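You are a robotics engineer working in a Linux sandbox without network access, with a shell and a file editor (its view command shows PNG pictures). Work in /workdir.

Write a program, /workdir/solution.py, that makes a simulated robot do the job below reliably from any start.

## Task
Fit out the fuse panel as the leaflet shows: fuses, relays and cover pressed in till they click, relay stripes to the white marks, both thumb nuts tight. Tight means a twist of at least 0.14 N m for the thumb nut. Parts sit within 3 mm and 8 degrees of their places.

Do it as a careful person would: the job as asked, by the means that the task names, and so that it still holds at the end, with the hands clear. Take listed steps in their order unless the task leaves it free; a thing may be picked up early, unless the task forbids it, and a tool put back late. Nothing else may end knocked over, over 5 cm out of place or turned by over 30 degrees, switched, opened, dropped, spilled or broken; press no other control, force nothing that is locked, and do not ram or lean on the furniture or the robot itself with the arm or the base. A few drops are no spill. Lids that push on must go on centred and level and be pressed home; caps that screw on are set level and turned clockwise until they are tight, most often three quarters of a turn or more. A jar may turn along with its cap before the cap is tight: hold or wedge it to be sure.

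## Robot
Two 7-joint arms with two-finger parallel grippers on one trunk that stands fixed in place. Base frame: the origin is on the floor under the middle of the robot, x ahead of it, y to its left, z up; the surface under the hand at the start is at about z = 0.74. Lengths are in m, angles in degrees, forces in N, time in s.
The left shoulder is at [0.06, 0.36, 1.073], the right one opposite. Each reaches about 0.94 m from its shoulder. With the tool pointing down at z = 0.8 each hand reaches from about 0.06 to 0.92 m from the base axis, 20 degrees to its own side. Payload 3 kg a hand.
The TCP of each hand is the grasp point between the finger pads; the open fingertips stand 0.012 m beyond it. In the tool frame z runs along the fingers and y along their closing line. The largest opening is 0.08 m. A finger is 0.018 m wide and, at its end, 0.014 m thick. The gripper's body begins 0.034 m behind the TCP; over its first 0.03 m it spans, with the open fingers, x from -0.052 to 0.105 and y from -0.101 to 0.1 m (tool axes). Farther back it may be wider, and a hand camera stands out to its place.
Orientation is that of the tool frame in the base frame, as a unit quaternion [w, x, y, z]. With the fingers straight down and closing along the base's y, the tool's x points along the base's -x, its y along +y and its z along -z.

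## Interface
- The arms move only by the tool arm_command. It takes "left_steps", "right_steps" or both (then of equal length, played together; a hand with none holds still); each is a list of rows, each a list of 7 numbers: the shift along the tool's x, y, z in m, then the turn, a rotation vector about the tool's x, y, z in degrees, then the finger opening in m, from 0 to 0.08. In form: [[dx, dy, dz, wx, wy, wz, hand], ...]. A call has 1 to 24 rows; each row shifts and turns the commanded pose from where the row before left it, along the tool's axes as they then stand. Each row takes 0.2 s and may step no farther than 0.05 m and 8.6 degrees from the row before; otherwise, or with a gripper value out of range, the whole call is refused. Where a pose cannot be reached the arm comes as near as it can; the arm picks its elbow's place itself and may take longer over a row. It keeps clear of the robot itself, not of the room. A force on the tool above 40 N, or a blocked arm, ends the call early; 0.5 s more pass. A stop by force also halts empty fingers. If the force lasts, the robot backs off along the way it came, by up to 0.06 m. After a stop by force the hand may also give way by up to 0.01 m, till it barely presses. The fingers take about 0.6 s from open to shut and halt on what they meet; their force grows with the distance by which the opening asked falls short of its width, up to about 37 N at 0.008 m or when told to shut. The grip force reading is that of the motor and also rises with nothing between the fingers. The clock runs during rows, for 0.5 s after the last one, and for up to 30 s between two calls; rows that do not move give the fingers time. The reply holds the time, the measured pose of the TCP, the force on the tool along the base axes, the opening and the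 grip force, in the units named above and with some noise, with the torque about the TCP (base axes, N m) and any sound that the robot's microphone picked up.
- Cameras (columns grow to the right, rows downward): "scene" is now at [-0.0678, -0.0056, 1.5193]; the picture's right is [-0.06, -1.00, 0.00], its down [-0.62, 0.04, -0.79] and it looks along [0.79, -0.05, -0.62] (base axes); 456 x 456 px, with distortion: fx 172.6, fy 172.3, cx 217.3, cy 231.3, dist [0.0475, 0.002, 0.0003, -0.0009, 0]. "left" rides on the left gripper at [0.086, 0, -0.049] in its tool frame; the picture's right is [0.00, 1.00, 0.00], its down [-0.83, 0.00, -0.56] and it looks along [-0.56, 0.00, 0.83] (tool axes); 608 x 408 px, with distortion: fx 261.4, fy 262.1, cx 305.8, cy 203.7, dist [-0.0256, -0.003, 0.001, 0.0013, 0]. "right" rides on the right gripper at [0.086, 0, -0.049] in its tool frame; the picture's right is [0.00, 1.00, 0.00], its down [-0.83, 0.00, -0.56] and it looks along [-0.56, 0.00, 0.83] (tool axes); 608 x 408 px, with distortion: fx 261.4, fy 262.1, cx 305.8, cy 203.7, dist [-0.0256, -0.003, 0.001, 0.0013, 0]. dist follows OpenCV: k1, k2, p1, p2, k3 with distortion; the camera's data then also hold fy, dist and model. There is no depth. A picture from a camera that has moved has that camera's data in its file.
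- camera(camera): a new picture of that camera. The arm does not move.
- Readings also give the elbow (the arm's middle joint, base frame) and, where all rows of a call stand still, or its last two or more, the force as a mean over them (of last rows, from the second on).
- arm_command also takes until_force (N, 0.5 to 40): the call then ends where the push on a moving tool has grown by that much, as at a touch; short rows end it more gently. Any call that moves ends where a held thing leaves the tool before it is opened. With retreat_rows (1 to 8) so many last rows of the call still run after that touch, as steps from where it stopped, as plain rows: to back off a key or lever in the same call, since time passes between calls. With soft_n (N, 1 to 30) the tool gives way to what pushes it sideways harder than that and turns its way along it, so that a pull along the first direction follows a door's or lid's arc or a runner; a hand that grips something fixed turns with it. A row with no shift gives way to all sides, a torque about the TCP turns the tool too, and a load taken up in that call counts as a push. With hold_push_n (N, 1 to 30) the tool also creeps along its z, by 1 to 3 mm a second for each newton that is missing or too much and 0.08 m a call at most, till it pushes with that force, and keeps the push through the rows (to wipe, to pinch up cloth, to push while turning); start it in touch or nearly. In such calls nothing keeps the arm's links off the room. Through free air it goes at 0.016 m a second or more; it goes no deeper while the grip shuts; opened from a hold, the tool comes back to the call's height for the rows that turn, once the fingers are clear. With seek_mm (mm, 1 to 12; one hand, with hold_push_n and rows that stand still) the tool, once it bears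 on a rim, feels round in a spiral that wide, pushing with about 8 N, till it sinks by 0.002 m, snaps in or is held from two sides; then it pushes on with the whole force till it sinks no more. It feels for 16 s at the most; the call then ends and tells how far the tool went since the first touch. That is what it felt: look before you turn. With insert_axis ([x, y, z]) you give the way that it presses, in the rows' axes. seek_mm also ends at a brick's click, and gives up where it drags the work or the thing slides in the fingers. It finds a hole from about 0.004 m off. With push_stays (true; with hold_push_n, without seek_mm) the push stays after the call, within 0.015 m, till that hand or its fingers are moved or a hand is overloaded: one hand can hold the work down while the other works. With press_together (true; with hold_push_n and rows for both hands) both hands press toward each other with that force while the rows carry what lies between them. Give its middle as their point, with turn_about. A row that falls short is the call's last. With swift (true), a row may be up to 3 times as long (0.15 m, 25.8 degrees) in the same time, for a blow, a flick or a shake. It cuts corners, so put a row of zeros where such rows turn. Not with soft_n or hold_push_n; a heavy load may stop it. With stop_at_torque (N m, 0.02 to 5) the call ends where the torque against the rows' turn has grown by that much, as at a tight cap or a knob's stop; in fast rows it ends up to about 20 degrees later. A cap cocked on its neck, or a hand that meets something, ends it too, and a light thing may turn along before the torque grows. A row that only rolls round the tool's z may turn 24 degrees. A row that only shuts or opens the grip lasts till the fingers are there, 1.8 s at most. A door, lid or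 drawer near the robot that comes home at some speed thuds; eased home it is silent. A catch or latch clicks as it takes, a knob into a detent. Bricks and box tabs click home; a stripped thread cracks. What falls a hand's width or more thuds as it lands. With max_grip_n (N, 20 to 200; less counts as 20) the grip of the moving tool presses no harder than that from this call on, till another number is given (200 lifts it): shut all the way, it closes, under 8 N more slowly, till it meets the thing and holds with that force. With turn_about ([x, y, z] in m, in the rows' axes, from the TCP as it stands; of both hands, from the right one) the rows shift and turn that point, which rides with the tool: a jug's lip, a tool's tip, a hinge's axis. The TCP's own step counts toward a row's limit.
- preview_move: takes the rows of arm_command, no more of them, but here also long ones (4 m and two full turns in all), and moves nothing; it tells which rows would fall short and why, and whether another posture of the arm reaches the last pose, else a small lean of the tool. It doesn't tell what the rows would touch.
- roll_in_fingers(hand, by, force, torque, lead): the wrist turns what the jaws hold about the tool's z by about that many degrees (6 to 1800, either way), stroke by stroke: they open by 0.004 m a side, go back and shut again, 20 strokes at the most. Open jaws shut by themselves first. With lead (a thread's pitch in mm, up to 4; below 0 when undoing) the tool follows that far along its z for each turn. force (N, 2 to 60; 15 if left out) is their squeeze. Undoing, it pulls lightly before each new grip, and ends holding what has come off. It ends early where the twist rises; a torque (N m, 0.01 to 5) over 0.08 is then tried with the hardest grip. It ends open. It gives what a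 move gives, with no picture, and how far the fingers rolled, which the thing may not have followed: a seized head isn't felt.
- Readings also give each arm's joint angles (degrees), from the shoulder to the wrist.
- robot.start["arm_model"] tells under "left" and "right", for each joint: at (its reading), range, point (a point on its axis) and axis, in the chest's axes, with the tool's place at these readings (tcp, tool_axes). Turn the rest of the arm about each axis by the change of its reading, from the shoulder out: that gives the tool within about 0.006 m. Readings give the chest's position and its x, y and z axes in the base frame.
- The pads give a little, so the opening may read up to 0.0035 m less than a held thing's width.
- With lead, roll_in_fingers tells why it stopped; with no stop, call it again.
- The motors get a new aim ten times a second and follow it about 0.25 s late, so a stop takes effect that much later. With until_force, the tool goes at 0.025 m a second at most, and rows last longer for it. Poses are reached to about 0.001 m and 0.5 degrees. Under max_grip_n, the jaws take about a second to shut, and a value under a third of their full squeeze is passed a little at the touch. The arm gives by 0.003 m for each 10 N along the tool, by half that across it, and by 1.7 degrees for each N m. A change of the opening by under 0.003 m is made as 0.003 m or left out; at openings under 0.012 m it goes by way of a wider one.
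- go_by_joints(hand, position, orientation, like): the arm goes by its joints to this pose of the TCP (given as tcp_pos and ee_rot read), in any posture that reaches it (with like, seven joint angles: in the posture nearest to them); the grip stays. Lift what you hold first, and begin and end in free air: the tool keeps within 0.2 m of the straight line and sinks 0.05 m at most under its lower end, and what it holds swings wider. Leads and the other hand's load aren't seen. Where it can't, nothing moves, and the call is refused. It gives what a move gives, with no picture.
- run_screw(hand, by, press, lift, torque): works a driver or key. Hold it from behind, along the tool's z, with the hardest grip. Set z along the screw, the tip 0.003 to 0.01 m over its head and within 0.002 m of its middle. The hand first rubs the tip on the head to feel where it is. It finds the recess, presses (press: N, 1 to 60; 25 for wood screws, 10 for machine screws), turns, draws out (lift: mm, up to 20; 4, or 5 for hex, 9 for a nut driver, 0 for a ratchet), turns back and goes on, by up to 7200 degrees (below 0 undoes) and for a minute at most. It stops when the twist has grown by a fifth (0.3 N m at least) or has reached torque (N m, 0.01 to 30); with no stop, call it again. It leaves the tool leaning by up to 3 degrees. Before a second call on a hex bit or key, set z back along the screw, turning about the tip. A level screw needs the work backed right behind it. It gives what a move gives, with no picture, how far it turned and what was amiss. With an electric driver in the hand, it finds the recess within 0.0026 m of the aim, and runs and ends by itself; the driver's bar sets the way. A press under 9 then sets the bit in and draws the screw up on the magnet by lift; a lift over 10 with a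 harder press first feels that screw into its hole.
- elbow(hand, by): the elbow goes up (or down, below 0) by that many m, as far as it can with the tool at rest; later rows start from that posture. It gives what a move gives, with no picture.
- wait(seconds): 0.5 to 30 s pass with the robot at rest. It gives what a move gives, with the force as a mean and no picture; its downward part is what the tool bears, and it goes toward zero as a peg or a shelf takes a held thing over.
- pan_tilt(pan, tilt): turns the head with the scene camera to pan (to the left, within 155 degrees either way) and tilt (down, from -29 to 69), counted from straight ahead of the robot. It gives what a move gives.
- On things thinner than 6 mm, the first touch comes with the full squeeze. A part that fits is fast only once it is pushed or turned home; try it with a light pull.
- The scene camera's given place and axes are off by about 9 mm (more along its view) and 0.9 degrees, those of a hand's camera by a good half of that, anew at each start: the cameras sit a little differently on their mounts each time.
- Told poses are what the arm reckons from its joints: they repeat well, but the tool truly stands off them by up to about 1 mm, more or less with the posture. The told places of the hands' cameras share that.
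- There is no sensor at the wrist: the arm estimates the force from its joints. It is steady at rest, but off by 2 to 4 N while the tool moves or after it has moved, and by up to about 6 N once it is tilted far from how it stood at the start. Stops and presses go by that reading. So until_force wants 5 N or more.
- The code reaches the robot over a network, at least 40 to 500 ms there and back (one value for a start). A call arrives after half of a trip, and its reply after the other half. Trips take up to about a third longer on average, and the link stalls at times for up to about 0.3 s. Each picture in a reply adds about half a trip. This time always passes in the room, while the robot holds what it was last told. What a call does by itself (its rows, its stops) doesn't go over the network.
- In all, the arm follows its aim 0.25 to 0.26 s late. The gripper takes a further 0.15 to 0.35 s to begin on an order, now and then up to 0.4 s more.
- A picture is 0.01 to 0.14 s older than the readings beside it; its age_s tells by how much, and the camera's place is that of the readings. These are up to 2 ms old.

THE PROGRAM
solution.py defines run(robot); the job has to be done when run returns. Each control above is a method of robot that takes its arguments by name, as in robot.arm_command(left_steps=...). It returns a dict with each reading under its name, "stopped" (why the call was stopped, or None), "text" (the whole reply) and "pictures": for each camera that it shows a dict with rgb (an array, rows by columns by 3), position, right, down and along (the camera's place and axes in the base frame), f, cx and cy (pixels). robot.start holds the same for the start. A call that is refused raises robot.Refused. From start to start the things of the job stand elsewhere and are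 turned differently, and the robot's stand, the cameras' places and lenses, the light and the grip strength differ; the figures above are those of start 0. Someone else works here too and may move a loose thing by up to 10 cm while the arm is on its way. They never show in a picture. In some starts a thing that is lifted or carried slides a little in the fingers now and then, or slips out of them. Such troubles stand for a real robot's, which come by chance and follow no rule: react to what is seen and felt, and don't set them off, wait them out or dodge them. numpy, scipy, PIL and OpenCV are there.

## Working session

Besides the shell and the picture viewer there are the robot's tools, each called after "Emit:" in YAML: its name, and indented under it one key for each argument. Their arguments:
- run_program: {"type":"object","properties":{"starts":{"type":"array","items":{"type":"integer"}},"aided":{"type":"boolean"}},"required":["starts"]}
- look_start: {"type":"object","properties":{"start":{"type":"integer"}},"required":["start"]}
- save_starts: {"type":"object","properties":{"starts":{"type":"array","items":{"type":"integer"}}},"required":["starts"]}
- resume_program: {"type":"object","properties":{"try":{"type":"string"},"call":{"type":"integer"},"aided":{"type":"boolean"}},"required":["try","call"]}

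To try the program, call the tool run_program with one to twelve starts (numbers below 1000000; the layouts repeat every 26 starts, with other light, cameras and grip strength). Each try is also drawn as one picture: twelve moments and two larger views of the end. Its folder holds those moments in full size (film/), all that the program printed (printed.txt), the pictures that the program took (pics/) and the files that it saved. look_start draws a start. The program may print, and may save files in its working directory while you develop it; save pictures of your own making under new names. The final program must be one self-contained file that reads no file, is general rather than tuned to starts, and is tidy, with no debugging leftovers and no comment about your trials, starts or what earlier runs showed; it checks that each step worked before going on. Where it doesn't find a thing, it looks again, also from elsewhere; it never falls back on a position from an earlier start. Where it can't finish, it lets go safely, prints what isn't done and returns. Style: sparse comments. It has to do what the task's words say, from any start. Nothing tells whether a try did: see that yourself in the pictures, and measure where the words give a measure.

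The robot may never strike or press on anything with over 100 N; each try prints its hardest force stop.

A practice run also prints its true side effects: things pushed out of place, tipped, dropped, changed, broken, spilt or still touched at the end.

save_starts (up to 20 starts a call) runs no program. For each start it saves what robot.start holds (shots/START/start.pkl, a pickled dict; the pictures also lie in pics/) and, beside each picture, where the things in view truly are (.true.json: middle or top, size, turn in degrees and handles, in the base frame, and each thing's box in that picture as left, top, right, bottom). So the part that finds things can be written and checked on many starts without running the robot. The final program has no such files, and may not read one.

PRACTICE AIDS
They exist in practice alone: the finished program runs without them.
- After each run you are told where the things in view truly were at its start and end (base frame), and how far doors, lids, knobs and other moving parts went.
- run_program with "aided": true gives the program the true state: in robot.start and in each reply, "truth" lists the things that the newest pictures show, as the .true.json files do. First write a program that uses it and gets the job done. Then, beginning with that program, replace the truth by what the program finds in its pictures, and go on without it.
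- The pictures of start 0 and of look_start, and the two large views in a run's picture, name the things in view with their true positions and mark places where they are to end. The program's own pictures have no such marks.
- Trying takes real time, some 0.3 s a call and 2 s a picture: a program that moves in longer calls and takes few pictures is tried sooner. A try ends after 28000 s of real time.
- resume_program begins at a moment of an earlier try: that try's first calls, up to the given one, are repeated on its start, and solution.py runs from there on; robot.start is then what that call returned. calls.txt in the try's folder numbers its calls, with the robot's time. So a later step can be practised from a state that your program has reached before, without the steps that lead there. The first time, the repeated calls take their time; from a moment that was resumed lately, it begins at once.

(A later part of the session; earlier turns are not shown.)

```bash
cd /workdir; cat src/d_view.py
```

```text
# ---------------------------------------------------------------- pictures

def placement(picture):
    axes = frame(np.transpose([picture['right'], picture['down'], picture['along']]))
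    return shift(picture['position']) @ spin(rotation_vector(axes))


def ramp(value, start, end):
    return np.clip((value - start) / (end - start), 0, 1)


class Camera:
    def __init__(self, picture, tool):
        self.told = inverse(tool) @ placement(picture)
        self.mount = self.told
        self.tint = np.ones(3, np.float32)

    def balance(self, views):
        whites = np.array([view.white() for view in views if view.camera is self]).reshape(-1, 3)
        if len(whites):
            self.tint = np.median(whites / whites.mean(1, keepdims=True), 0).astype(np.float32)


class View:
    """One picture of a hand camera, with the place it was taken from."""

    def __init__(self, picture, camera, opening):
        self.camera, self.opening = camera, opening
        self.tool = placement(picture) @ inverse(camera.told)
        self.rgb = picture['rgb'].astype(np.float32) / 255
        self.focal = np.array([picture['f'], picture.get('fy', picture['f'])])
        self.centre = np.array([picture['cx'], picture['cy']])
        self.dist = picture.get('dist', np.zeros(5))
        self.fingers = finger_boxes(opening).at(self.tool)
        self.maps = {}

    @property
    def pose(self):
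        return self.tool @ self.camera.mount

    def project(self, points, pose=None):
        local = carry(inverse(self.pose if pose is None else pose), points)
        depth = np.maximum(local[..., 2], 1e-4)
        x, y = local[..., 0] / depth, local[..., 1] / depth
        k1, k2, p1, p2, k3 = self.dist
        r2 = np.minimum(x * x + y * y, 3)
        gain = 1 + r2 * (k1 + r2 * (k2 + r2 * k3)) + 2 * (p1 * y + p2 * x)
        return np.stack([x * gain + p2 * r2, y * gain + p1 * r2], -1) * self.focal + self.centre

    def sample(self, image, points):
        pixels = self.project(points).astype(np.float32)
        count = pixels.size // 2
        padded = np.zeros((count // 512 + 1, 512, 2), np.float32)
        padded.ravel()[:2 * count] = pixels.ravel()
        values = cv2.remap(image, padded, None, cv2.INTER_LINEAR, borderMode=cv2.BORDER_REPLICATE)
        return values.reshape(-1, *image.shape[2:])[:count].reshape(pixels.shape[:-1] + image.shape[2:])

    def frames(self, points, margin=3):
        pixels = self.project(points)
        return ((pixels > margin) & (pixels < np.array(self.rgb.shape[1::-1]) - 1 - margin)).all(-1)

    def sees(self, points, screens=Boxes()):
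        flat = np.reshape(points, (-1, 3))
        clear = self.frames(flat)
        clear[clear] = ~(screens + self.fingers).hide(flat[clear], spot(self.pose)).any(0)
        return clear.reshape(np.shape(points)[:-1])

    def grain(self, point):
        """Size of a pixel at that point."""
        return length(point - spot(self.pose)) / self.focal[0]

    def white(self):
        """Colour of the bright, grey part of the picture, which is the table."""
        pixels = self.rgb[::4, ::4].reshape(-1, 3)
        level = pixels.min(1)
        low, high = np.percentile(level, [55, 85])
        return np.median(pixels[(level >= low) & (level <= high)], 0)

    def hsv(self):
        if 'hsv' not in self.maps:
            balanced = cv2.GaussianBlur(self.rgb, (0, 0), 0.7) / self.camera.tint
            self.maps['hsv'] = cv2.cvtColor(balanced / (self.white() / self.camera.tint).mean(), cv2.COLOR_RGB2HSV)
        return self.maps['hsv']

    def paint(self, name):
        """How well each pixel fits that paint, from 0 to 1."""
        if name not in self.maps:
            hue, saturation, value = cv2.split(self.hsv())
            middle, spread, saturations, values = PAINTS[name]
            match = ramp(np.abs((hue - middle + 180) % 360 - 180), spread + 8, spread)
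            for channel, (a, b, c, d) in ((saturation, saturations), (value, values)):
                match = match * ramp(channel, a, b) * ramp(channel, d, c)
            self.maps[name] = np.maximum(match, self.paint('glint') if name == 'brass' else 0).astype(np.float32)
        return self.maps[name]


# Hue and its spread; then saturation and brightness, each as: none, full, full, none.
PAINTS = {
    'black': (0, 180, (-1, 0, 2, 3), (-1, 0, 0.22, 0.42)),
    'slate': (0, 180, (-1, 0, 0.3, 0.5), (-1, 0, 0.7, 0.85)),
    'white': (0, 180, (-1, 0, 0.15, 0.35), (0.3, 0.55, 3, 4)),
    'glass': (198, 12, (0.04, 0.08, 0.22, 0.32), (0.3, 0.5, 3, 4)),
    'red': (358, 6, (0.3, 0.55, 2, 3), (0.12, 0.25, 3, 4)),
    'orange': (24, 5, (0.45, 0.7, 2, 3), (0.35, 0.7, 3, 4)),
    'yellow': (51, 5, (0.3, 0.6, 2, 3), (0.2, 0.45, 3, 4)),
    'green': (135, 15, (0.2, 0.45, 2, 3), (0.08, 0.18, 3, 4)),
    'blue': (221, 10, (0.3, 0.55, 2, 3), (0.06, 0.16, 3, 4)),
    'brown': (19, 5, (0.2, 0.42, 2, 3), (0.03, 0.08, 0.65, 0.9)),
    'copper': (22, 6, (0.3, 0.55, 2, 3), (0.15, 0.3, 3, 4)),
    'brass': (40, 6, (0.45, 0.68, 2, 3), (0.08, 0.2, 3, 4)),
    'glint': (52, 10, (0.15, 0.28, 0.6, 0.75), (0.95, 1.1, 3, 4)),
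    'blade': (36, 7, (0.25, 0.5, 2, 3), (0.08, 0.25, 3, 4)),
    'wood': (33, 9, (0.15, 0.3, 2, 3), (0.1, 0.25, 3, 4)),
}


class Overhead:
    """Maps of paints on level planes over the table, agreed between several views."""

    def __init__(self, views, table, cell=0.003, centre=(0.66, 0.0), half=(0.42, 0.72)):
        self.table, self.cell = table, cell
        self.xs, self.ys = centre[0] + span(half[0], cell), centre[1] + span(half[1], cell)
        points = self.points(0.01)
        self.weights = {view: np.maximum(unit(spot(view.pose) - points)[..., 2] - 0.45, 0) * view.sees(points)
                        for view in views}

    def points(self, height):
        return grid(self.xs, self.ys, [self.table + height]).reshape(len(self.xs), -1, 3)

    def heat(self, paint, height):
        points = self.points(height)
        total = np.zeros(points.shape[:2])
        for view, weight in self.weights.items():
            total[weight > 0] += weight[weight > 0] * view.sample(view.paint(paint), points[weight > 0])
        return (total / (sum(self.weights.values()) + 0.03)).astype(np.float32)

    def locate(self, pieces, height, yaws, taken=Boxes(), rim=0.012):
        """Level pose at which the pieces best cover their paints, clear of the given boxes; how well."""
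        allowed = taken.clearance(self.points(2 * MM)) > 0
        heats = [allowed * self.heat(piece.paint, height + piece.centre[2] + piece.half[2]) for piece in pieces]
        steps = span(max(length(np.abs(p.centre[:2]) + p.half[:2]) for p in pieces) + 2 * rim, self.cell)
        best = -np.inf, None
        for yaw in yaws:
            local, response = carry(turn(Z, -yaw), grid(steps, steps, [0])), 0
            for piece, heat in zip(pieces, heats):
                excess = (np.abs(local - piece.centre) - piece.half)[:, :2].max(1).reshape(len(steps), -1)
                inside, around = excess < 0, (excess > 0) & (excess < rim)
                kernel = inside / inside.sum() - around / around.sum()
                response += cv2.filter2D(heat, -1, kernel, borderType=cv2.BORDER_CONSTANT) / len(pieces)
            i, j = np.unravel_index(response.argmax(), response.shape)
            if response[i, j] > best[0]:
                best = response[i, j], shift([self.xs[i], self.ys[j], self.table + height]) @ turn(Z, yaw)
        return best[::-1]

    def blobs(self, paint, height, taken):
        """Places where a patch of the paint stands out, the clearest first."""
        heat, points = self.heat(paint, height), self.points(height)
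        inner, outer = (cv2.GaussianBlur(heat, (0, 0), size / self.cell) for size in (0.006, 0.02))
        response = inner - outer
        peaks = (response == cv2.dilate(response, np.ones((7, 7)))) & (response > 0.1)
        points = points[peaks][np.argsort(-response[peaks])]
        return points[taken.clearance(points) > 0]


def find_edges(view, shape, poses, reach, screens):
    """Along each contour normal: the offset to the likeliest edge and how strong that is."""
    k, e, points, normals = shape.outline(poses, spot(view.pose))
    shown = view.sees(points + 0.8 * MM * normals, screens)
    k, e, points, normals = k[shown], e[shown], points[shown], normals[shown]
    step = max(0.5 * view.grain(spot(poses[0])), reach / 12)
    offsets = span(max(reach, 2 * step) + 2 * step, step)
    line = points[:, None] + offsets[:, None] * normals[:, None]
    colours = view.sample(view.rgb, line)
    level = 0.15 + 0.5 * (colours[:, 2:] + colours[:, :-2]).max(-1) / 2
    strength = length(colours[:, 2:] - colours[:, :-2]) / level
    for paint in set(shape.paints) - {''}:
        own = shape.paints[shape.owner[e]] == paint
        match = np.pad(view.sample(view.paint(paint), line[own]), ((0, 0), (3, 3)), 'edge')
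        strength[own] *= 0.25 + 0.75 * ramp(match[:, :-8] - match[:, 8:], 0, 0.5)
    inner = strength[:, 1:-1]
    crest = (inner >= strength[:, :-2]) & (inner >= strength[:, 2:])
    best = (inner * crest * np.exp(-0.5 * (offsets[2:-2] / max(reach, 2 * step)) ** 2)).argmax(1)
    left, top, right = (strength[np.arange(len(best)), best + i] for i in range(3))
    fraction = np.clip(0.5 * (right - left) / np.maximum(2 * top - left - right, 1e-6), -0.5, 0.5)
    top = top * crest.any(1)
    return k, e, points, normals, offsets[best + 2] + fraction * step, top / (top + 0.15)


def align(views, shape, poses, slack, reaches, screens=Boxes(), axes=np.eye(4), floor=None):
    """Draw the poses' contours onto the pictures' edges. Slack: m and degrees, along the given axes."""
    basis = np.kron(np.eye(2), axes[:3, :3])
    prior = basis @ np.diag(np.r_[slack[:3], np.radians(slack[3:])] ** -2.0) @ basis.T
    first = poses = np.reshape(poses, (-1, 4, 4))
    for reach in reaches:
        drift = np.hstack([spot(poses) - spot(first), rotation_vector(poses @ inverse(first))])
        matrix, pull = np.tile(prior, (len(poses), 1, 1)), -drift @ prior
        for view in views:
            k, e, points, normals, offset, strength = find_edges(view, shape, poses, reach, screens)
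            grain = np.hypot(view.grain(spot(poses[0])), 0.4 * MM)
            weight = strength ** 2 * shape.size[e] / (4 * MM) / grain ** 2
            weight /= 1 + (offset / (0.35 * reach + 0.3 * grain)) ** 2
            slope = np.hstack([normals, np.cross(points - spot(poses)[k], normals)])
            share = (k == np.arange(len(poses))[:, None]) * weight
            matrix += (share @ (slope[:, :, None] * slope[:, None]).reshape(-1, 36)).reshape(-1, 6, 6)
            pull += share @ (slope * offset[:, None])
        if floor is not None:
            corners = carry(poses, shape.corners)
            lowest = corners[np.arange(len(poses)), corners[..., 2].argmin(1)]
            slope = np.hstack([np.tile(Z, (len(poses), 1)), np.cross(lowest - spot(poses), Z)])
            gap = floor - lowest[:, 2]
            weight = np.where(gap > 0, 0.5 * MM, 1.5 * MM - 0.5 * gap)[:, None] ** -2.0
            matrix += weight[..., None] * slope[:, :, None] * slope[:, None]
            pull += weight * slope * gap[:, None]
        step = np.linalg.solve(matrix, pull[..., None])[..., 0]
        poses = frame((spin(step[:, 3:]) @ poses)[:, :3, :3], spot(poses) + step[:, :3])
    return poses


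def rate(views, shape, poses, screens=Boxes()):
    """Evidence for each pose from edges and paints; near 1 for a perfect match, below 0 for none."""
    count, (edges, fill) = len(poses), np.zeros((2, len(poses)))
    body = shape.pieces[0].half
    girth, area = 8 * length(body) / 3 ** 0.5 * 1.3, 2 * (body * np.roll(body, 1)).sum()
    for view in views:
        grain = np.hypot(view.grain(spot(poses[0])), 0.6 * MM)
        k, e, points, normals, offset, strength = find_edges(view, shape, poses, 1.5 * grain, screens)
        spill = view.sample(view.paint(shape.paints[0]), points + 3 * grain * normals) * (shape.owner[e] == 0)
        edges += np.bincount(k, shape.size[e] * (strength / (1 + (offset / grain) ** 2) - 0.3 - spill / 2), count) / girth
        k, f, points, areas = shape.surface(poses, spot(view.pose))
        areas = areas * view.sees(points, screens) / area * np.where(shape.face_owner[f] == 0, 1, 2)
        for paint in set(shape.paints) - {''}:
            own = shape.paints[shape.face_owner[f]] == paint
            fill += np.bincount(k[own], areas[own] * (view.sample(view.paint(paint), points[own]) - 0.5), count)
    return (edges + fill) / len(views)


# ---------------------------------------------------------------- the panel's lettering

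def ink_map(view, panel, xs, ys):
    points = carry(panel, grid(xs, ys, [PLATE_TOP * MM]))
    return view.sample(view.rgb, points).min(-1).reshape(len(xs), len(ys)), points.reshape(len(xs), -1, 3)


def match_lettering(view, panel, cell=0.001):
    """Where the labels seem to lie in this view, when the panel is only roughly known."""
    xs, ys = np.arange(-0.08, 0.1, cell), np.arange(-0.205, 0.135, cell)
    ink, points = ink_map(view, panel, xs, ys)
    ink = cv2.morphologyEx(ink, cv2.MORPH_TOPHAT, np.ones((7, 7))) * view.sees(points)
    ink = cv2.GaussianBlur(np.minimum(ink, 0.35), (0, 0), 1.5).astype(np.float32)
    margin, best = 28, (-np.inf, None)
    for yaw, scale in itertools.product(span(4.5, 1.5), (0.97, 1.0, 1.03)):
        centres = carry(turn(Z, yaw), LABEL_SPOTS * [scale, scale, 1])
        template = np.zeros((len(xs) - 2 * margin, len(ys) - 2 * margin), np.float32)
        for centre, half in zip(centres, LABELS[:, 2:]):
            gap = np.maximum(np.abs(xs[margin:-margin, None] - centre[0]) - half[0],
                             np.abs(ys[margin:-margin] - centre[1]) - half[1])
            template += (gap < -0.003) * 2.0 - (gap < 0.001)
        response = cv2.matchTemplate(ink, template, cv2.TM_CCORR)
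        peak = np.unravel_index(response.argmax(), response.shape)
        if response[peak] > best[0]:
            best = response[peak], centres + np.r_[np.subtract(peak, margin) * cell, 0]
    return best[1]


def read_labels(view, panel, centres, screens):
    """Indices of the labels in plain sight and the pixels of their centres."""
    found = []
    for i, (centre, half) in enumerate(zip(centres, LABELS[:, 2:])):
        inked = carry(panel, centre + grid([-1, 1], [-1, 0, 1], [1]) * [*half - 0.0015, 0.5 * MM])
        if not view.sees(inked, screens).all() or unit(spot(view.pose) - inked[0])[2] < 0.45:
            continue
        for _ in range(4):
            xs, ys = centre[0] + span(half[0], 0.3 * MM), centre[1] + span(half[1], 0.3 * MM)
            grey = ink_map(view, panel, xs, ys)[0]
            dark, light = np.percentile(grey, [20, 95])
            ink = np.clip((grey - dark) / (light - dark + 1e-6) - 0.2, 0, 0.7) + 1e-9
            centre = np.array([ink.sum(1) @ xs / ink.sum(), ink.sum(0) @ ys / ink.sum(), centre[2]])
        if light - dark > 0.15 and ink[[0, -1]].mean(1).max() < 0.03 and ink[:, [0, -1]].mean(0).max() < 0.08:
            found.append((i, *view.project(carry(panel, centre))))
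    found = np.reshape(found, (-1, 3))
    return found[:, 0].astype(int), found[:, 1:]


def adjust(views, readings, panel, mount_slack):
    """Fit the cameras' mounts and the panel's pose to the labels read in the views."""
    cameras = list(dict.fromkeys(view.camera for view in views))
    slack = np.r_[0.03, 0.03, 0.01, 0.1, np.tile([mount_slack] * 3 + [0.015] * 3, len(cameras)),
                  np.full(3 * len(views), 0.5 * MM)]

    def unpack(scaled):
        place, mounts, sways = np.split(scaled * slack, [4, 4 + 6 * len(cameras)])
        return (panel @ shift(place[:3]) @ spin(place[3] * Z),
                [c.mount @ shift(m[:3]) @ spin(m[3:]) for c, m in zip(cameras, mounts.reshape(-1, 6))],
                shift(sways.reshape(-1, 3)))

    def misses(scaled):
        pose, mounts, sways = unpack(scaled)
        spots = carry(pose, LABEL_SPOTS)
        errors = np.concatenate([
            view.project(spots[index], sway @ view.tool @ mounts[cameras.index(view.camera)]) - pixels
            for view, (index, pixels), sway in zip(views, readings, sways)]).ravel() / 0.2
        return np.r_[errors / (1 + (errors / 2) ** 2) ** 0.25, scaled]

    result = least_squares(misses, np.zeros(len(slack)), method='lm', max_nfev=12 * len(slack))
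    pose, mounts, _ = unpack(result.x)
    for camera, mount in zip(cameras, mounts):
        camera.mount = mount
    return pose, 0.2 * np.median(np.abs(result.fun[:-len(slack)]))


def panel_offset(view, panel, screens):
    """How far the panel seems to stand off its place, which shows the arm's own error at this pose."""
    index, pixels = read_labels(view, panel, LABEL_SPOTS, screens)
    spots = carry(panel, LABEL_SPOTS[index])

    def misses(scaled):
        return np.r_[(view.project(spots + scaled * MM) - pixels).ravel() / 0.4, scaled / [1, 1, 0.7]]

    return least_squares(misses, np.zeros(3), loss='soft_l1').x * MM


def pad_offset(views):
    """How far the finger pads seem to stand off their place in these views of one camera and opening."""
    still = copy.copy(views[0])
    still.rgb, still.maps = np.median([view.rgb for view in views], 0), {}
    still.tool, still.fingers = np.eye(4), Boxes()
    shape = pads(np.mean([view.opening for view in views]))
    return spot(align([still], shape, np.eye(4), [0.01] * 3 + [0.001] * 3, np.array([3, 2, 1.5, 1, 1]) * MM)[0])



def calibrate(views, panel):
    """Set the cameras' mounts by the panel's lettering and the finger pads; the panel's exact pose."""
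    near = [view for view in views
            if view.sees(carry(panel, LABEL_SPOTS)).sum() >= 6 and view.grain(spot(panel)) < 1.45 * MM]
    readings = [read_labels(view, panel, match_lettering(view, panel), Boxes()) for view in near]
    if sum(len(index) for index, _ in readings) < 20:
        raise Setback("the panel's lettering could not be read")
    panel, _ = adjust(near, readings, panel, 0.008)
    for mount_slack in (0.008, 1e-4):
        readings = [read_labels(view, panel, LABEL_SPOTS, PANEL.boxes.at(panel)) for view in near]
        panel, miss = adjust(near, readings, panel, mount_slack)
        for camera in {view.camera for view in near if mount_slack > MM}:
            camera.mount = shift(-pad_offset([view for view in views if view.camera is camera])) @ camera.mount
    if miss > 0.3 or len({view.camera for view, (index, _) in zip(near, readings) if len(index) >= 5}) < 2:
        for view in views:
            view.camera.mount = view.camera.told
        raise Setback('the cameras could not be calibrated')
    return panel
```

```bash
cd /workdir; cat src/e_find.py src/f_plan.py
```

```text
# ---------------------------------------------------------------- finding parts

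CUBE = frame(Rotation.create_group('O').as_matrix())
LYING, ON_EDGE, UPRIGHT = turn(Y, 90), turn(X, 90), turn(X, 180)
LEVEL = np.array([0.01, 0.01, 0.004, 4, 4, 25])
FREE = np.array([0.01, 0.01, 0.01, 20, 20, 25])
HELD = np.array([0.005, 0.0003, 0.004, 0.4, 10, 0.4])


class Kind:
    """A sort of part.

    rests, yaws: the ways it can lie. twins: turns that leave its body looking alike.
    alike: turns that leave it fitting. downs: its axes that may point down when it is put aside.
    grips: frames with y along a line that the jaws can close on, and the half size of what they meet.
    """

    def __init__(self, name, shape, rests, yaws, twins, alike, downs, grips):
        self.name, self.family, self.shape = name, name.split()[-1], shape
        self.twins, self.alike = np.reshape(twins, (-1, 4, 4)), np.reshape(alike, (-1, 4, 4))
        self.downs, self.grips = np.array(downs), grips
        self.body = Shape(shape.pieces[0], pitch=10 if self.family == 'cover' else 5)
        self.paint, self.half = shape.pieces[0].paint, shape.pieces[0].half
        self.rests = np.array([turn(Z, yaw) @ rest for rest in rests for yaw in yaws])
        self.sure = 0.45 if self.family == 'fuse' else 0.3
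        self.height = -carry(rests[0], shape.corners)[:, 2].min()


def plug_grips(shape):
    x, y, z = shape.pieces[0].half
    blades = 5.85 * MM
    return [(np.eye(4), (x, y, z)), (turn(Z, 90), (y, x, z)),
            (shift(blades * Z) @ ON_EDGE, (0.55 * x, z + blades, 0.55 * y))]


def fuse(colour):
    shape = fuse_shape(colour)
    return Kind(colour + ' fuse', shape, [LYING, ON_EDGE, UPRIGHT], range(0, 180, 30), turn(X, [0, 90, 180, 270]),
                turn(Z, [0, 180]), [X, -X], plug_grips(shape))


def relay(colour):
    shape = relay_shape(colour)
    return Kind(colour + ' relay', shape, [LYING, turn(Y, 65), turn(Y, 115)], range(0, 180, 22), CUBE,
                np.eye(4), [X, -X, Y, -Y], plug_grips(shape))


FUSES = {colour: fuse(colour) for colour in ('green', 'yellow', 'orange', 'blue', 'red')}
RELAYS = {colour: relay(colour) for colour in ('black', 'blue', 'brown')}
THUMB_NUT = Kind('thumb nut', NUT, [UPRIGHT, LYING], range(0, 180, 30), turn(X, [0, 180]),
                 turn(Z, np.arange(0, 360, 20)), [Z],
                 [(turn(Z, yaw), (0.006, 0.0102, 0.0045)) for yaw in range(0, 180, 20)]
                 + [(shift(2 * MM * Z) @ ON_EDGE, (0.006, 0.0065, 0.006))])
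MAIN_LINK = Kind('copper link', LINK, [UPRIGHT], [0], np.eye(4), turn(Z, [0, 180]), [Z],
                 [(np.eye(4), LINK.pieces[0].half)])
FUSE_COVER = Kind('fuse cover', COVER, [UPRIGHT], [0], np.eye(4), turn(Z, [0, 180]), [Z],
                  [(np.eye(4), COVER.pieces[0].half)])


class Part:
    """A part on the table; or, with the width that it is gripped by, in the frame of the tool that holds it."""

    def __init__(self, kind, pose, merit=0.0, width=0.0):
        self.kind, self.pose, self.merit, self.width = kind, pose, merit, width

    @property
    def boxes(self):
        return self.kind.shape.boxes.at(self.pose)


def best_views(views, point, screens, count=4):
    ring = point + grid([-0.008, 0.008], [-0.008, 0.008], [0.003])
    worth = [view.sees(ring, screens).mean() ** 2 * unit(spot(view.pose) - point)[2] / view.grain(point)
             for view in views]
    return [views[i] for i in np.argsort(worth)[::-1][:count] if worth[i] > 0.25 * max(worth)]


def focus(views, kind, point, floor):
    """The point near this one at which the kind's paint gathers in all the views."""
    points = grid(point[0] + span(0.015, 0.003), point[1] + span(0.015, 0.003),
                  floor + kind.height + np.arange(0, 0.031, 0.003))
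    ball = grid(*[span(0.0081, 0.004)] * 2, [0])
    ball = ball[length(ball) < 0.01]
    agreement = -2 * (points[:, 2] - floor)
    for view in views:
        cloud = points[:, None] + 1.4 * ball @ view.pose[:3, :3].T
        agreement += view.sample(view.paint(kind.paint), cloud).mean(1) / len(views)
    return points[agreement.argmax()]


def identify(views, kind, guess, floor, screens):
    """The part of this kind that best explains the views near the guessed pose."""
    screens = screens.near(spot(guess), 0.12)
    views = best_views(views, spot(guess), screens)
    if not views:
        return Part(kind, guess, -1)
    if kind.family in ('link', 'cover'):
        poses = shift(grid([-4, 0, 4], [-4, 0, 4], [0]) * MM) @ guess
    else:
        poses = np.vstack([shift(focus(views, kind, spot(guess), floor)) @ kind.rests, guess[None]])
    poses = align(views, kind.body, poses, LEVEL, np.array([6, 5, 4]) * MM, screens, floor=floor)
    poses = poses[np.argsort(-rate(views, kind.body, poses, screens))[:6]]
    poses = np.vstack([align(views, kind.body, poses, slack, np.array([4, 3, 2, 1.5]) * MM, screens, floor=floor)
                       for slack in (LEVEL, FREE)])
    poses = poses[rate(views, kind.body, poses, screens).argmax()] @ kind.twins
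    poses = poses[np.argsort(-rate(views, kind.shape, poses, screens))[:5]]
    poses = align(views, kind.shape, poses, FREE, np.array([3, 2, 1.5, 1]) * MM, screens, floor=floor)
    merits = rate(views, kind.shape, poses, screens)
    return Part(kind, poses[merits.argmax()], merits.max())


def follow(view, part, screens):
    """The part as one more view shows it, at the height it is known to have; None if it has left its place."""
    shape, screens = part.kind.shape, screens.near(spot(part.pose), 0.12)
    pose = align([view], shape, part.pose, [0.002, 0.002, 0.0003, 1, 1, 2], np.array([2.5, 2, 1.5, 1]) * MM, screens)
    merit = rate([view], shape, pose, screens)[0]
    shown = view.sees(carry(part.pose, shape.face_points), screens).mean()
    return Part(part.kind, pose[0], merit) if merit > 0.3 * part.merit * shown - 0.05 else None


def find_held(view, load, screens):
    """The load's pose in the tool's frame as the view shows it; it can slide and pivot between the pads."""
    shape, steps = load.kind.shape, grid([-5, 0, 5], [0], [-4, 0, 4])
    poses = view.tool @ shift(steps * MM) @ load.pose
    poses = align([view], shape, poses, HELD, np.array([3, 2.5, 2, 1.5]) * MM, screens, view.tool)
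    poses = poses[np.argsort(-rate([view], shape, poses, screens))[:2]]
    if load.kind.family == 'relay':
        poses = (poses[:, None] @ turn(Z, [0, 90, 180, 270])).reshape(-1, 4, 4)
    poses = align([view], shape, poses, HELD, np.array([1.5, 1, 0.7, 0.7]) * MM, screens, view.tool)
    held = inverse(view.tool) @ poses
    distance, angle = apart(held, load.pose)
    merits = rate([view], shape, poses, screens) - 8 * distance - 0.001 * np.minimum(angle, 60)
    return Part(load.kind, held[merits.argmax()], merits.max(), load.width)


def brightness(views, points):
    seen = np.array([view.frames(points) for view in views])
    light = np.array([view.sample(view.hsv(), points)[..., 2] for view in views])
    return ((light * seen).sum(0) + 0.07) / (seen.sum(0) + 0.1)


def find_leaflet(views, panel):
    """By its two dark drawings, then by where its print lies still between the views."""
    patches = [grid([0], np.r_[-178:-90:20], [30, 45, 60]), grid([0], np.r_[-35:50:20], [30, 45, 60]),
               np.vstack([grid([0], [-198, -78, -62, 72], [25, 45, 65]), grid([0], np.r_[-180:50:40], [9])])]
    poses = panel @ shift(grid(0.23 + span(0.1, 0.007), span(0.3, 0.007), [0]))
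    levels = [brightness(views, carry(poses @ SLOPE, patch * MM)).mean(1) for patch in patches]
    steps = grid(span(0.018, 0.002), [0], span(8, 1))
    poses = poses[(levels[2] - np.maximum(*levels[:2])).argmax()] @ shift(steps * X) @ turn(Z, steps[:, 2])
    points = carry(poses @ SLOPE, grid([0], np.r_[-195:195:5], np.r_[15:150:6]) * MM)
    prints = np.array([view.sample(view.rgb[..., 1] - cv2.blur(view.rgb[..., 1], (15, 15)), points)
                       * view.frames(points) for view in views])
    pose = poses[((prints.sum(0) ** 2).sum(1) / (prints ** 2).sum((0, 2))).argmax()]
    spots = grid([0], np.r_[-202:74:2], np.r_[15:80:3]) * MM
    ink = ramp(brightness(views, carry(pose @ SLOPE, spots)), 0.6, 0.4) + 1e-9
    return pose @ shift(np.clip(ink @ spots[:, 1] / ink.sum() + 0.0685, -0.008, 0.008) * Y)


class Bench:
    """What is known of the things on the table."""

    SURE = 0.5

    def __init__(self, panel, table):
        self.panel, self.table = panel, table
        self.stands, self.leaflet = Boxes(), Boxes()
        self.loose, self.fitted = [], []

    def fixtures(self):
        if self.panel is None:
            return Boxes()
        return sum((part.boxes for part in self.fitted), (PANEL.boxes + LOOM).at(self.panel) + self.stands + self.leaflet)

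    def obstacles(self, without=None):
        return sum((part.boxes for part in self.loose if part is not without), self.fixtures())

    def floor(self, point):
        """Height of the table, or of the panel's plate if the point is well over that."""
        plate = PANEL.pieces[0]
        over = (np.abs(carry(inverse(self.panel), point) - plate.centre) < plate.half - 0.004)[:2].all()
        return self.table + over * PLATE_TOP * MM

    def identify(self, views, kind, guess):
        fixtures = self.fixtures()
        part = identify(views, kind, guess, self.floor(spot(guess)), fixtures)
        centre = spot(part.pose)
        if fixtures.clearance(centre) < -2 * MM or centre[2] > self.table + 0.07:
            part.merit = -1
        if boxes_of([p for p in PANEL.pieces if p.paint == kind.paint]).at(self.panel).clearance(centre) < 0.012:
            part.merit -= 0.45
        return part

    def find_stands(self, views):
        overhead, self.stands = Overhead(views, self.table), Boxes()
        self.leaflet = LEAFLET.at(find_leaflet(views, self.panel))
        for shape in (FUSE_RACK, RELAY_RACK, LINK_REST):
            pose, _ = overhead.locate(shape.pieces[:1], 0, range(-90, 90, 5), self.fixtures())
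            pose = align(best_views(views, spot(pose) + 0.02 * Z, Boxes()), shape, pose,
                         [0.01, 0.01, 1e-4, 0.01, 0.01, 5], np.array([6, 4, 2, 2]) * MM)[0]
            self.stands += shape.boxes.at(pose)

    def search(self, views, overhead, kind, count):
        """Parts of this kind, the surest first."""
        fixtures = self.fixtures()
        if kind is FUSE_COVER:
            guesses = [overhead.locate(COVER.pieces, 0.005, range(-90, 90, 5), fixtures)[0] @ shift(0.015 * Z)]
        elif kind is MAIN_LINK:
            guesses = [overhead.locate(LINK.pieces[:1], height, range(-90, 90, 8), rim=0.007)[0]
                       for height in (0.0155, 0.0015, 0.031)]
        else:
            guesses = [shift(point) for height in (max(kind.height, 0.008), 0.035)
                       for point in overhead.blobs(kind.paint, height, fixtures)[:count + 3]]
        parts = []
        for guess in guesses:
            if all(length((spot(guess) - spot(part.pose))[:2]) > 0.02 for part in parts if part.merit > 0.7):
                parts.append(self.identify(views, kind, guess @ UPRIGHT))
        return parts

    def take_stock(self, views, wanted):
        """Find the wanted parts afresh; where two are seen in one place, the surer one counts."""
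        overhead = Overhead(views, self.table)
        found = [part for kind in dict.fromkeys(wanted) for part in self.search(views, overhead, kind, wanted.count(kind))]
        self.loose = []
        for part in sorted(found, key=lambda part: -part.merit * (1.7 if part.kind.family == 'relay' else 1)):
            if part.merit > 0.25 and all(other.boxes.clearance(spot(part.pose)) > 3 * MM for other in self.loose):
                if part.merit > self.SURE or len(self.of_kind(part.kind)) < wanted.count(part.kind):
                    self.loose.append(part)

    def known(self, part):
        return any(other.boxes.clearance(spot(part.pose)) < 3 * MM for other in self.loose if other.merit > self.SURE)

    def of_kind(self, kind):
        return [part for part in self.loose if part.kind is kind]


# ---------------------------------------------------------------- planning

class Seat:
    """A part's place on the panel. In mm: x, y, z of its body's middle; the height over that at which
    it first can touch the panel; and the one at which the hand may let go."""

    def __init__(self, name, kind, place, yaw, entry, proud=0.0):
        self.name, self.kind = name, kind
        self.pose = shift(np.multiply(place, MM)) @ turn(Z, yaw) @ UPRIGHT
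        self.entry, self.proud = entry * MM, proud * MM


# In the leaflet's order.
SEATS = [
    *[Seat(f'{colour} relay {i + 1}', RELAYS[colour], (*RELAY_SOCKETS[i], 44), 90, 10)
      for i, colour in enumerate(('black', 'blue', 'black', 'brown'))],
    *[Seat(f'{colour} fuse {i + 1}', FUSES[colour], (*FUSE_SLOTS[i], 44.5), 90, 10.5)
      for i, colour in enumerate(('green', 'yellow', 'orange', 'yellow', 'blue', 'green', 'red', 'yellow'))],
    Seat('main link', MAIN_LINK, (*np.mean(STUDS, 0), 30), 0, 11.5, 5),
    *[Seat(f'thumb nut {i + 1}', THUMB_NUT, (*stud, 40.5), 0, 8, 5) for i, stud in enumerate(STUDS)],
    Seat('fuse cover', FUSE_COVER, (0, 0, 41), 90, 35)]

BODY_CLOUD = np.vstack([HAND.skin(0.016), WRIST.skin(0.06)])
PAD = grid(np.r_[-7.5:8:3], [0], np.r_[-4.5:11:1]) * MM
LEANS = np.vstack([downward(0, np.arange(-42, 21, 2)), downward() @ turn(X, [-22, -11, 11, 22])])
HOVER = 0.045
EASY_GRIP = 1.8
Grasp = collections.namedtuple('Grasp', 'score arm tool opening load')


def finger_cloud(opening):
    return np.vstack([finger_boxes(opening).skin(0.01), finger_tips(opening).skin(0.0036)])


def degrees_from(cosine):
    return np.degrees(np.arccos(np.clip(cosine, -1, 1)))


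def grasps(part, floor, face, half, askew):
    """Tool poses that put the pads on a pair of the part's faces, and the area in mm2 that they'd meet."""
    target, tools = part.pose @ face, []
    line = target[:3, 1]
    lines = [line, unit(line * [1, 1, 0])][:1 + (abs(line[2]) > 0.08)]
    offsets = {'nut': [0], 'link': [0, 8, -8], 'cover': [0, 30, -30, 60, -60]}.get(
        part.kind.family, [0, 5, -5] if askew else [0, 5, -5, 8.5, -8.5, 10.5, -10.5])
    bites = [-4, 2, 5, 8] if askew else [-12, -9, -6, -3, 0, 2, 4, 5.5, 7, 8.5]
    if askew:
        skews = span(45, 15) if part.kind.family in ('fuse', 'relay') else [0]
        lines = [(turn(Z, heading(line) + skew) @ turn(Y, slant))[:3, 0] for skew, slant in grid(skews, [0, -7, 7])]
    tips = finger_tips(2 * half[1] + 0.014).corners().reshape(-1, 3)
    for closing in [side * line for line in lines for side in (1, -1)]:
        down = unit(closing * closing[2] - Z)
        base = frame(np.c_[np.cross(closing, down), closing, down], spot(target))
        local = inverse(base) @ target
        square = (np.degrees(np.arctan2(local[2, 0], local[0, 0])) + 45) % 90 - 45
        pitches = [square] + [pitch for pitch in range(-40, 21, 10) if abs(pitch - square) > 4]
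        pitch, along, bite = grid([-42, -30, -15, 0, 14, 23] if askew else pitches, offsets, bites).T
        depth = (8 - bite) * MM - np.abs(local[2, :3]) @ half
        poses = base @ shift(np.c_[along * MM, 0 * along, depth]) @ turn(Y, -pitch) @ shift(-8 * MM * Z)
        sunk = np.maximum(floor + 1.8 * MM - carry(poses, tips)[..., 2].min(1), 0)
        poses = shift(sunk[:, None] * down / down[2]) @ poses
        tools.append(poses[np.unique(np.c_[pitch, along, np.round(spot(poses)[:, 2] / MM)], True, axis=0)[1]])
    tools, areas = np.vstack(tools), []
    for side in (1, -1):
        margin = half - np.abs(carry(inverse(target) @ tools, PAD + side * half[1] * Y))
        areas.append(3 * (ramp(margin[..., 0], -MM, MM) * ramp(margin[..., 2], -MM, MM)).sum(1))
    areas = np.minimum(*areas)
    return tools[areas > 16], areas[areas > 16]


def squared(held, face):
    """The part's pose in the tool's frame once the jaws have centred it."""
    target = held @ face
    line = target[:3, 1] * np.sign(target[1, 1])
    return frame((spin(np.cross(line, Y)) @ target)[:3, :3], spot(target) * [1, 0, 1]) @ inverse(face)


def best_lean(kind, held):
    """For loads: how far they are left from lying properly, in degrees, and the lean of the tool for that."""
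    misfit = degrees_from(-((LEANS[:, None] @ held)[..., 2, :3] @ kind.downs.T).min(-1))
    return misfit.min(0), LEANS[misfit.argmin(0)]


def handover(load):
    """The taking hand's pose in the giving hand's frame, to hold the load by its head; None if it can't."""
    kind, axis = load.kind, load.pose[:3, 2]
    angle = degrees_from(axis[2])
    if angle < 84 or abs(axis[1]) > 0.15 or (axis[0] < 0 and angle < 170) or kind is MAIN_LINK:
        return None
    across = unit(np.cross(axis, Y))
    head = frame(np.c_[across, np.cross(axis, across), axis], spot(load.pose) - kind.half[2] * axis)
    if kind is THUMB_NUT:
        return head @ turn(Z, 90) @ shift(-2 * MM * Z) if angle > 170 else None
    if kind.family != 'relay' and abs(load.pose[1, 1]) < 0.9:
        return None
    takers = head @ shift(-np.outer([3, 4, 5], Z) * MM) @ turn(Y, -max(98 - angle, 0))
    gaps = (finger_boxes(load.width) + finger_tips(load.width)).gaps(takers, finger_cloud(load.width + 0.006))
    return takers[np.argmax(gaps > min(2 * MM, gaps.max() - 1e-6))] if gaps.max() > 1.2 * MM else None


class Planner:
    def __init__(self, bench, arms):
        self.bench, self.arms = bench, arms

    def room(self, tools, opening, without=None, load=None):
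        """For each tool pose, the least gap between the hand, with its load, and the things on the table."""
        obstacles, table = self.bench.obstacles(without), self.bench.table
        fingers = finger_cloud(opening)
        if load is not None:
            fingers = np.vstack([fingers, load.boxes.skin(0.015)])
        lowest = [carry(tools, cloud)[..., 2].min(1) - table for cloud in (fingers, BODY_CLOUD)]
        return np.min([obstacles.gaps(tools, fingers, 0.03), obstacles.gaps(tools, BODY_CLOUD, 0.035) - 4 * MM,
                       np.maximum(5 * lowest[0], lowest[0]), lowest[1] - 3 * MM], 0)

    def seating(self, arm, load, seat):
        """The load's pose at its seat, turned to suit the arm; None if this grip can't put it there."""
        kind = load.kind
        if degrees_from(load.pose[2, 2]) > (4 if kind is THUMB_NUT else 16) or abs(spot(load.pose)[0]) > 0.012:
            return None
        if kind.family == 'fuse' and abs(load.pose[1, 1]) < 0.9:
            return None
        places = self.bench.panel @ seat.pose @ kind.alike
        tools = shift(seat.proud * Z) @ places @ inverse(load.pose)
        postures, strain = arm.chain.solve(tools)
        if kind is THUMB_NUT:
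            strain += [0.05 * abs(arm.free_roll(posture)[0] - 10) for posture in postures]
        strain[self.room(tools, load.width + 0.008) < -0.3 * MM] = np.inf
        best = strain.argmin()
        return places[best] if np.isfinite(strain[best]) else None

    def can_finish(self, arm, load, seat):
        """Whether the load can go to its seat from this grip, at once or by way of the other hand."""
        if self.seating(arm, load, seat) is not None:
            return True
        taker = handover(load)
        other = self.arms[arm is self.arms[0]]
        return taker is not None and self.seating(
            other, Part(load.kind, inverse(taker) @ load.pose, width=load.width), seat) is not None

    def options(self, part, failed, askew):
        """Ways to pick the part up, square to its faces or askew."""
        kind, options = part.kind, []
        skin = kind.shape.boxes.skin(0.004)
        for face, half in kind.grips:
            if abs((part.pose @ face)[2, 1]) > 0.6:
                continue
            tools, areas = grasps(part, self.bench.floor(spot(part.pose)), face, np.array(half), askew)
            held = inverse(tools) @ part.pose
            x, y, z = np.moveaxis(np.abs(carry(held, skin)), -1, 0)
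            widths = np.where(kind is THUMB_NUT, 2 * half[1], 2 * (y * (x < 0.011) * (z < 0.015)).max(1))
            rooms = np.empty((3, len(tools)))
            for width in np.unique(np.round(widths, 3)):
                alike = np.round(widths, 3) == width
                rooms[:, alike] = [self.room(tools[alike], width + 2 * gap, part) / MM for gap in (0.007, 0.003, 0)]
            rooms = np.minimum(rooms[:2], rooms[2])
            ease = 0.4 * np.minimum(rooms, 4) + np.minimum(rooms, 0) + [[0.6], [0]]
            scores = (ease.max(0) + 0.6 * np.log2(np.minimum(areas, 160) / 25) - degrees_from(-tools[:, 2, 2]) / 40
                      - degrees_from(np.abs((held @ face)[:, 1, 1])) / 40 - 15 * np.abs(spot(held)[:, 0])
                      - best_lean(kind, held)[0] / 25)
            for pose in failed:
                distance, angle = apart(tools, pose)
                scores -= 1.5 * (distance < 0.02) * (angle < 25)
            usable = np.flatnonzero(rooms.max(0) > -3)
            if not len(usable):
                continue
            _, first, group = np.unique(np.round(tools[usable, :3, :3].reshape(-1, 9), 2), True, True, axis=0)
            for arm in self.arms:
                totals = scores[usable] - 0.4 * arm.chain.solve(tools[usable[first]])[1][group.ravel()]
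                options += [Grasp(total, arm, tools[i], widths[i] + (0.014, 0.006)[ease[:, i].argmax()],
                                  Part(kind, held[i] if askew else squared(held[i], face),
                                       width=widths[i] if askew else 2 * half[1]))
                            for total, i in zip(totals, usable) if np.isfinite(total)]
        return sorted(options, key=lambda option: -option.score)

    @staticmethod
    def reachable(grasp):
        return np.isfinite(grasp.arm.chain.solve(np.array([grasp.tool @ shift(-HOVER * Z), grasp.tool]))[1]).all()

    def grasp(self, part, seat=None, failed=()):
        """The best way to pick the part up, if possible one that leads on to the seat; None if there is none."""
        square = self.options(part, failed, False)
        best = next(filter(self.reachable, square[:60]), None)
        if best is None or best.score < EASY_GRIP:
            askew = next(filter(self.reachable, self.options(part, failed, True)[:60]), None)
            best = max(filter(None, (best, askew)), key=lambda option: option.score, default=None)
        onward = (option for option in square if seat and best and option.score > best.score - 2.2
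                  and (option.load.pose[2, 2] > 0.95 or handover(option.load) is not None))
        return next((option for option in itertools.islice(onward, 40)
                     if self.reachable(option) and self.can_finish(option.arm, option.load, seat)), best)

    def grip_ease(self, part):
        grasp = self.grasp(part)
        return min(grasp.score, EASY_GRIP) if grasp else -9

    def crowded(self, part):
        """Whether the parts that go in before it would leave too little room to pick this one up."""
        bench = copy.copy(self.bench)
        turn_comes = max(i for i, seat in enumerate(SEATS) if seat.kind is part.kind)
        bench.fitted = [Part(seat.kind, bench.panel @ seat.pose) for seat in SEATS[:turn_comes]]
        if all(other.boxes.clearance(spot(part.pose)) > 0.125 for other in bench.fitted):
            return False
        later = Planner(bench, self.arms).grip_ease(part)
        return later < EASY_GRIP - 0.5 and later < self.grip_ease(part) - 0.5

    def blocker(self, part):
        """A loose neighbour that is in the way of gripping the part and can be moved."""
        bench, ease = copy.copy(self.bench), self.grip_ease(part)
        for other in self.bench.loose:
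            if other is not part and other.kind is not MAIN_LINK and other.boxes.clearance(spot(part.pose)) < 0.11:
                bench.loose = [thing for thing in self.bench.loose if thing is not other]
                if min(Planner(bench, self.arms).grip_ease(part), self.grip_ease(other)) > ease + 0.8:
                    return other

    def siding(self, arm):
        """A tool pose that puts the load down in the clear, lying the way that is easiest to take up."""
        load = arm.load
        lean = best_lean(load.kind, load.pose[None])[1][0]
        cloud = load.boxes.skin(0.015)
        lowest = carry(lean, np.vstack([cloud, finger_cloud(load.width + 0.02), BODY_CLOUD]))[:, 2].min()
        x, y, yaw = grid(np.r_[0.40:0.55:0.02], span(0.4, 0.02), range(0, 360, 30)).T
        tools = shift(np.c_[x, y, 0 * x + self.bench.table + MM - lowest]) @ turn(Z, yaw) @ lean
        costs = 4 * np.hypot(3 * (x - 0.46), y) - 60 * self.bench.obstacles().gaps(tools, cloud)
        costs += (tools @ load.pose)[:, 0, 2]
        best = np.argsort(costs)
        tools, costs = (a[np.r_[best[:40], best[40:1000:16]]] for a in (tools, costs))
        postures, strain = arm.chain.solve(tools)
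        costs += 0.4 * strain + 10 * (self.room(tools, load.width + 0.02) < 0)
        return tools[costs.argmin()]

    def lookouts(self, point, distance):
        """An arm and two poses from which its camera sees the point well, from different sides."""
        yaw, pitch = grid(range(0, 360, 30), [0, -22, 12]).T
        fixtures, best = self.bench.fixtures(), (np.inf, None, None)
        ring = point + grid([-0.015, 0.015], [-0.015, 0.015], [0.005])
        for arm in self.arms:
            tools = aimed(arm, point, distance, yaw, pitch)
            postures, strain = arm.chain.solve(tools)
            eyes = spot(tools @ arm.camera.mount)
            hidden = np.array([fixtures.hide(ring, eye).any(0).mean() for eye in eyes])
            costs = np.where(self.room(tools, 0.08) > 0.015, 0.5 * strain + np.abs(pitch) / 40 + 2 * hidden, np.inf)
            rays = unit(eyes - point)
            pairs = costs + costs[:, None] + np.abs(degrees_from(rays @ rays.T) - 55) / 10
            pairs += 0.02 * np.abs(postures - arm.joints).sum(1)[:, None]
            order = list(np.unravel_index(pairs.argmin(), pairs.shape))
            if pairs.min() < best[0]:
                best = pairs.min(), arm, tools[order]
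        if best[1] is None:
            raise Setback('it is out of reach')
        return best[1:]

    def clear_swing(self, arm, postures):
        """Whether the hand stays clear while the joints go evenly from each posture to the next."""
        path = np.vstack([np.linspace(a, b, int(np.abs(b - a).max() / 0.06) + 4) for a, b in zip(postures, postures[1:])])
        return self.room(arm.chain.forward(path)[0], arm.width, load=arm.load).min() > 0.018


def aimed(arm, point, distance, yaw, pitch):
    """The tool pose that has the point in the middle of the camera's picture."""
    camera = downward(yaw, pitch) @ arm.camera.mount
    return shift(point - distance * camera[..., :3, 2] - spot(camera)) @ downward(yaw, pitch)
```

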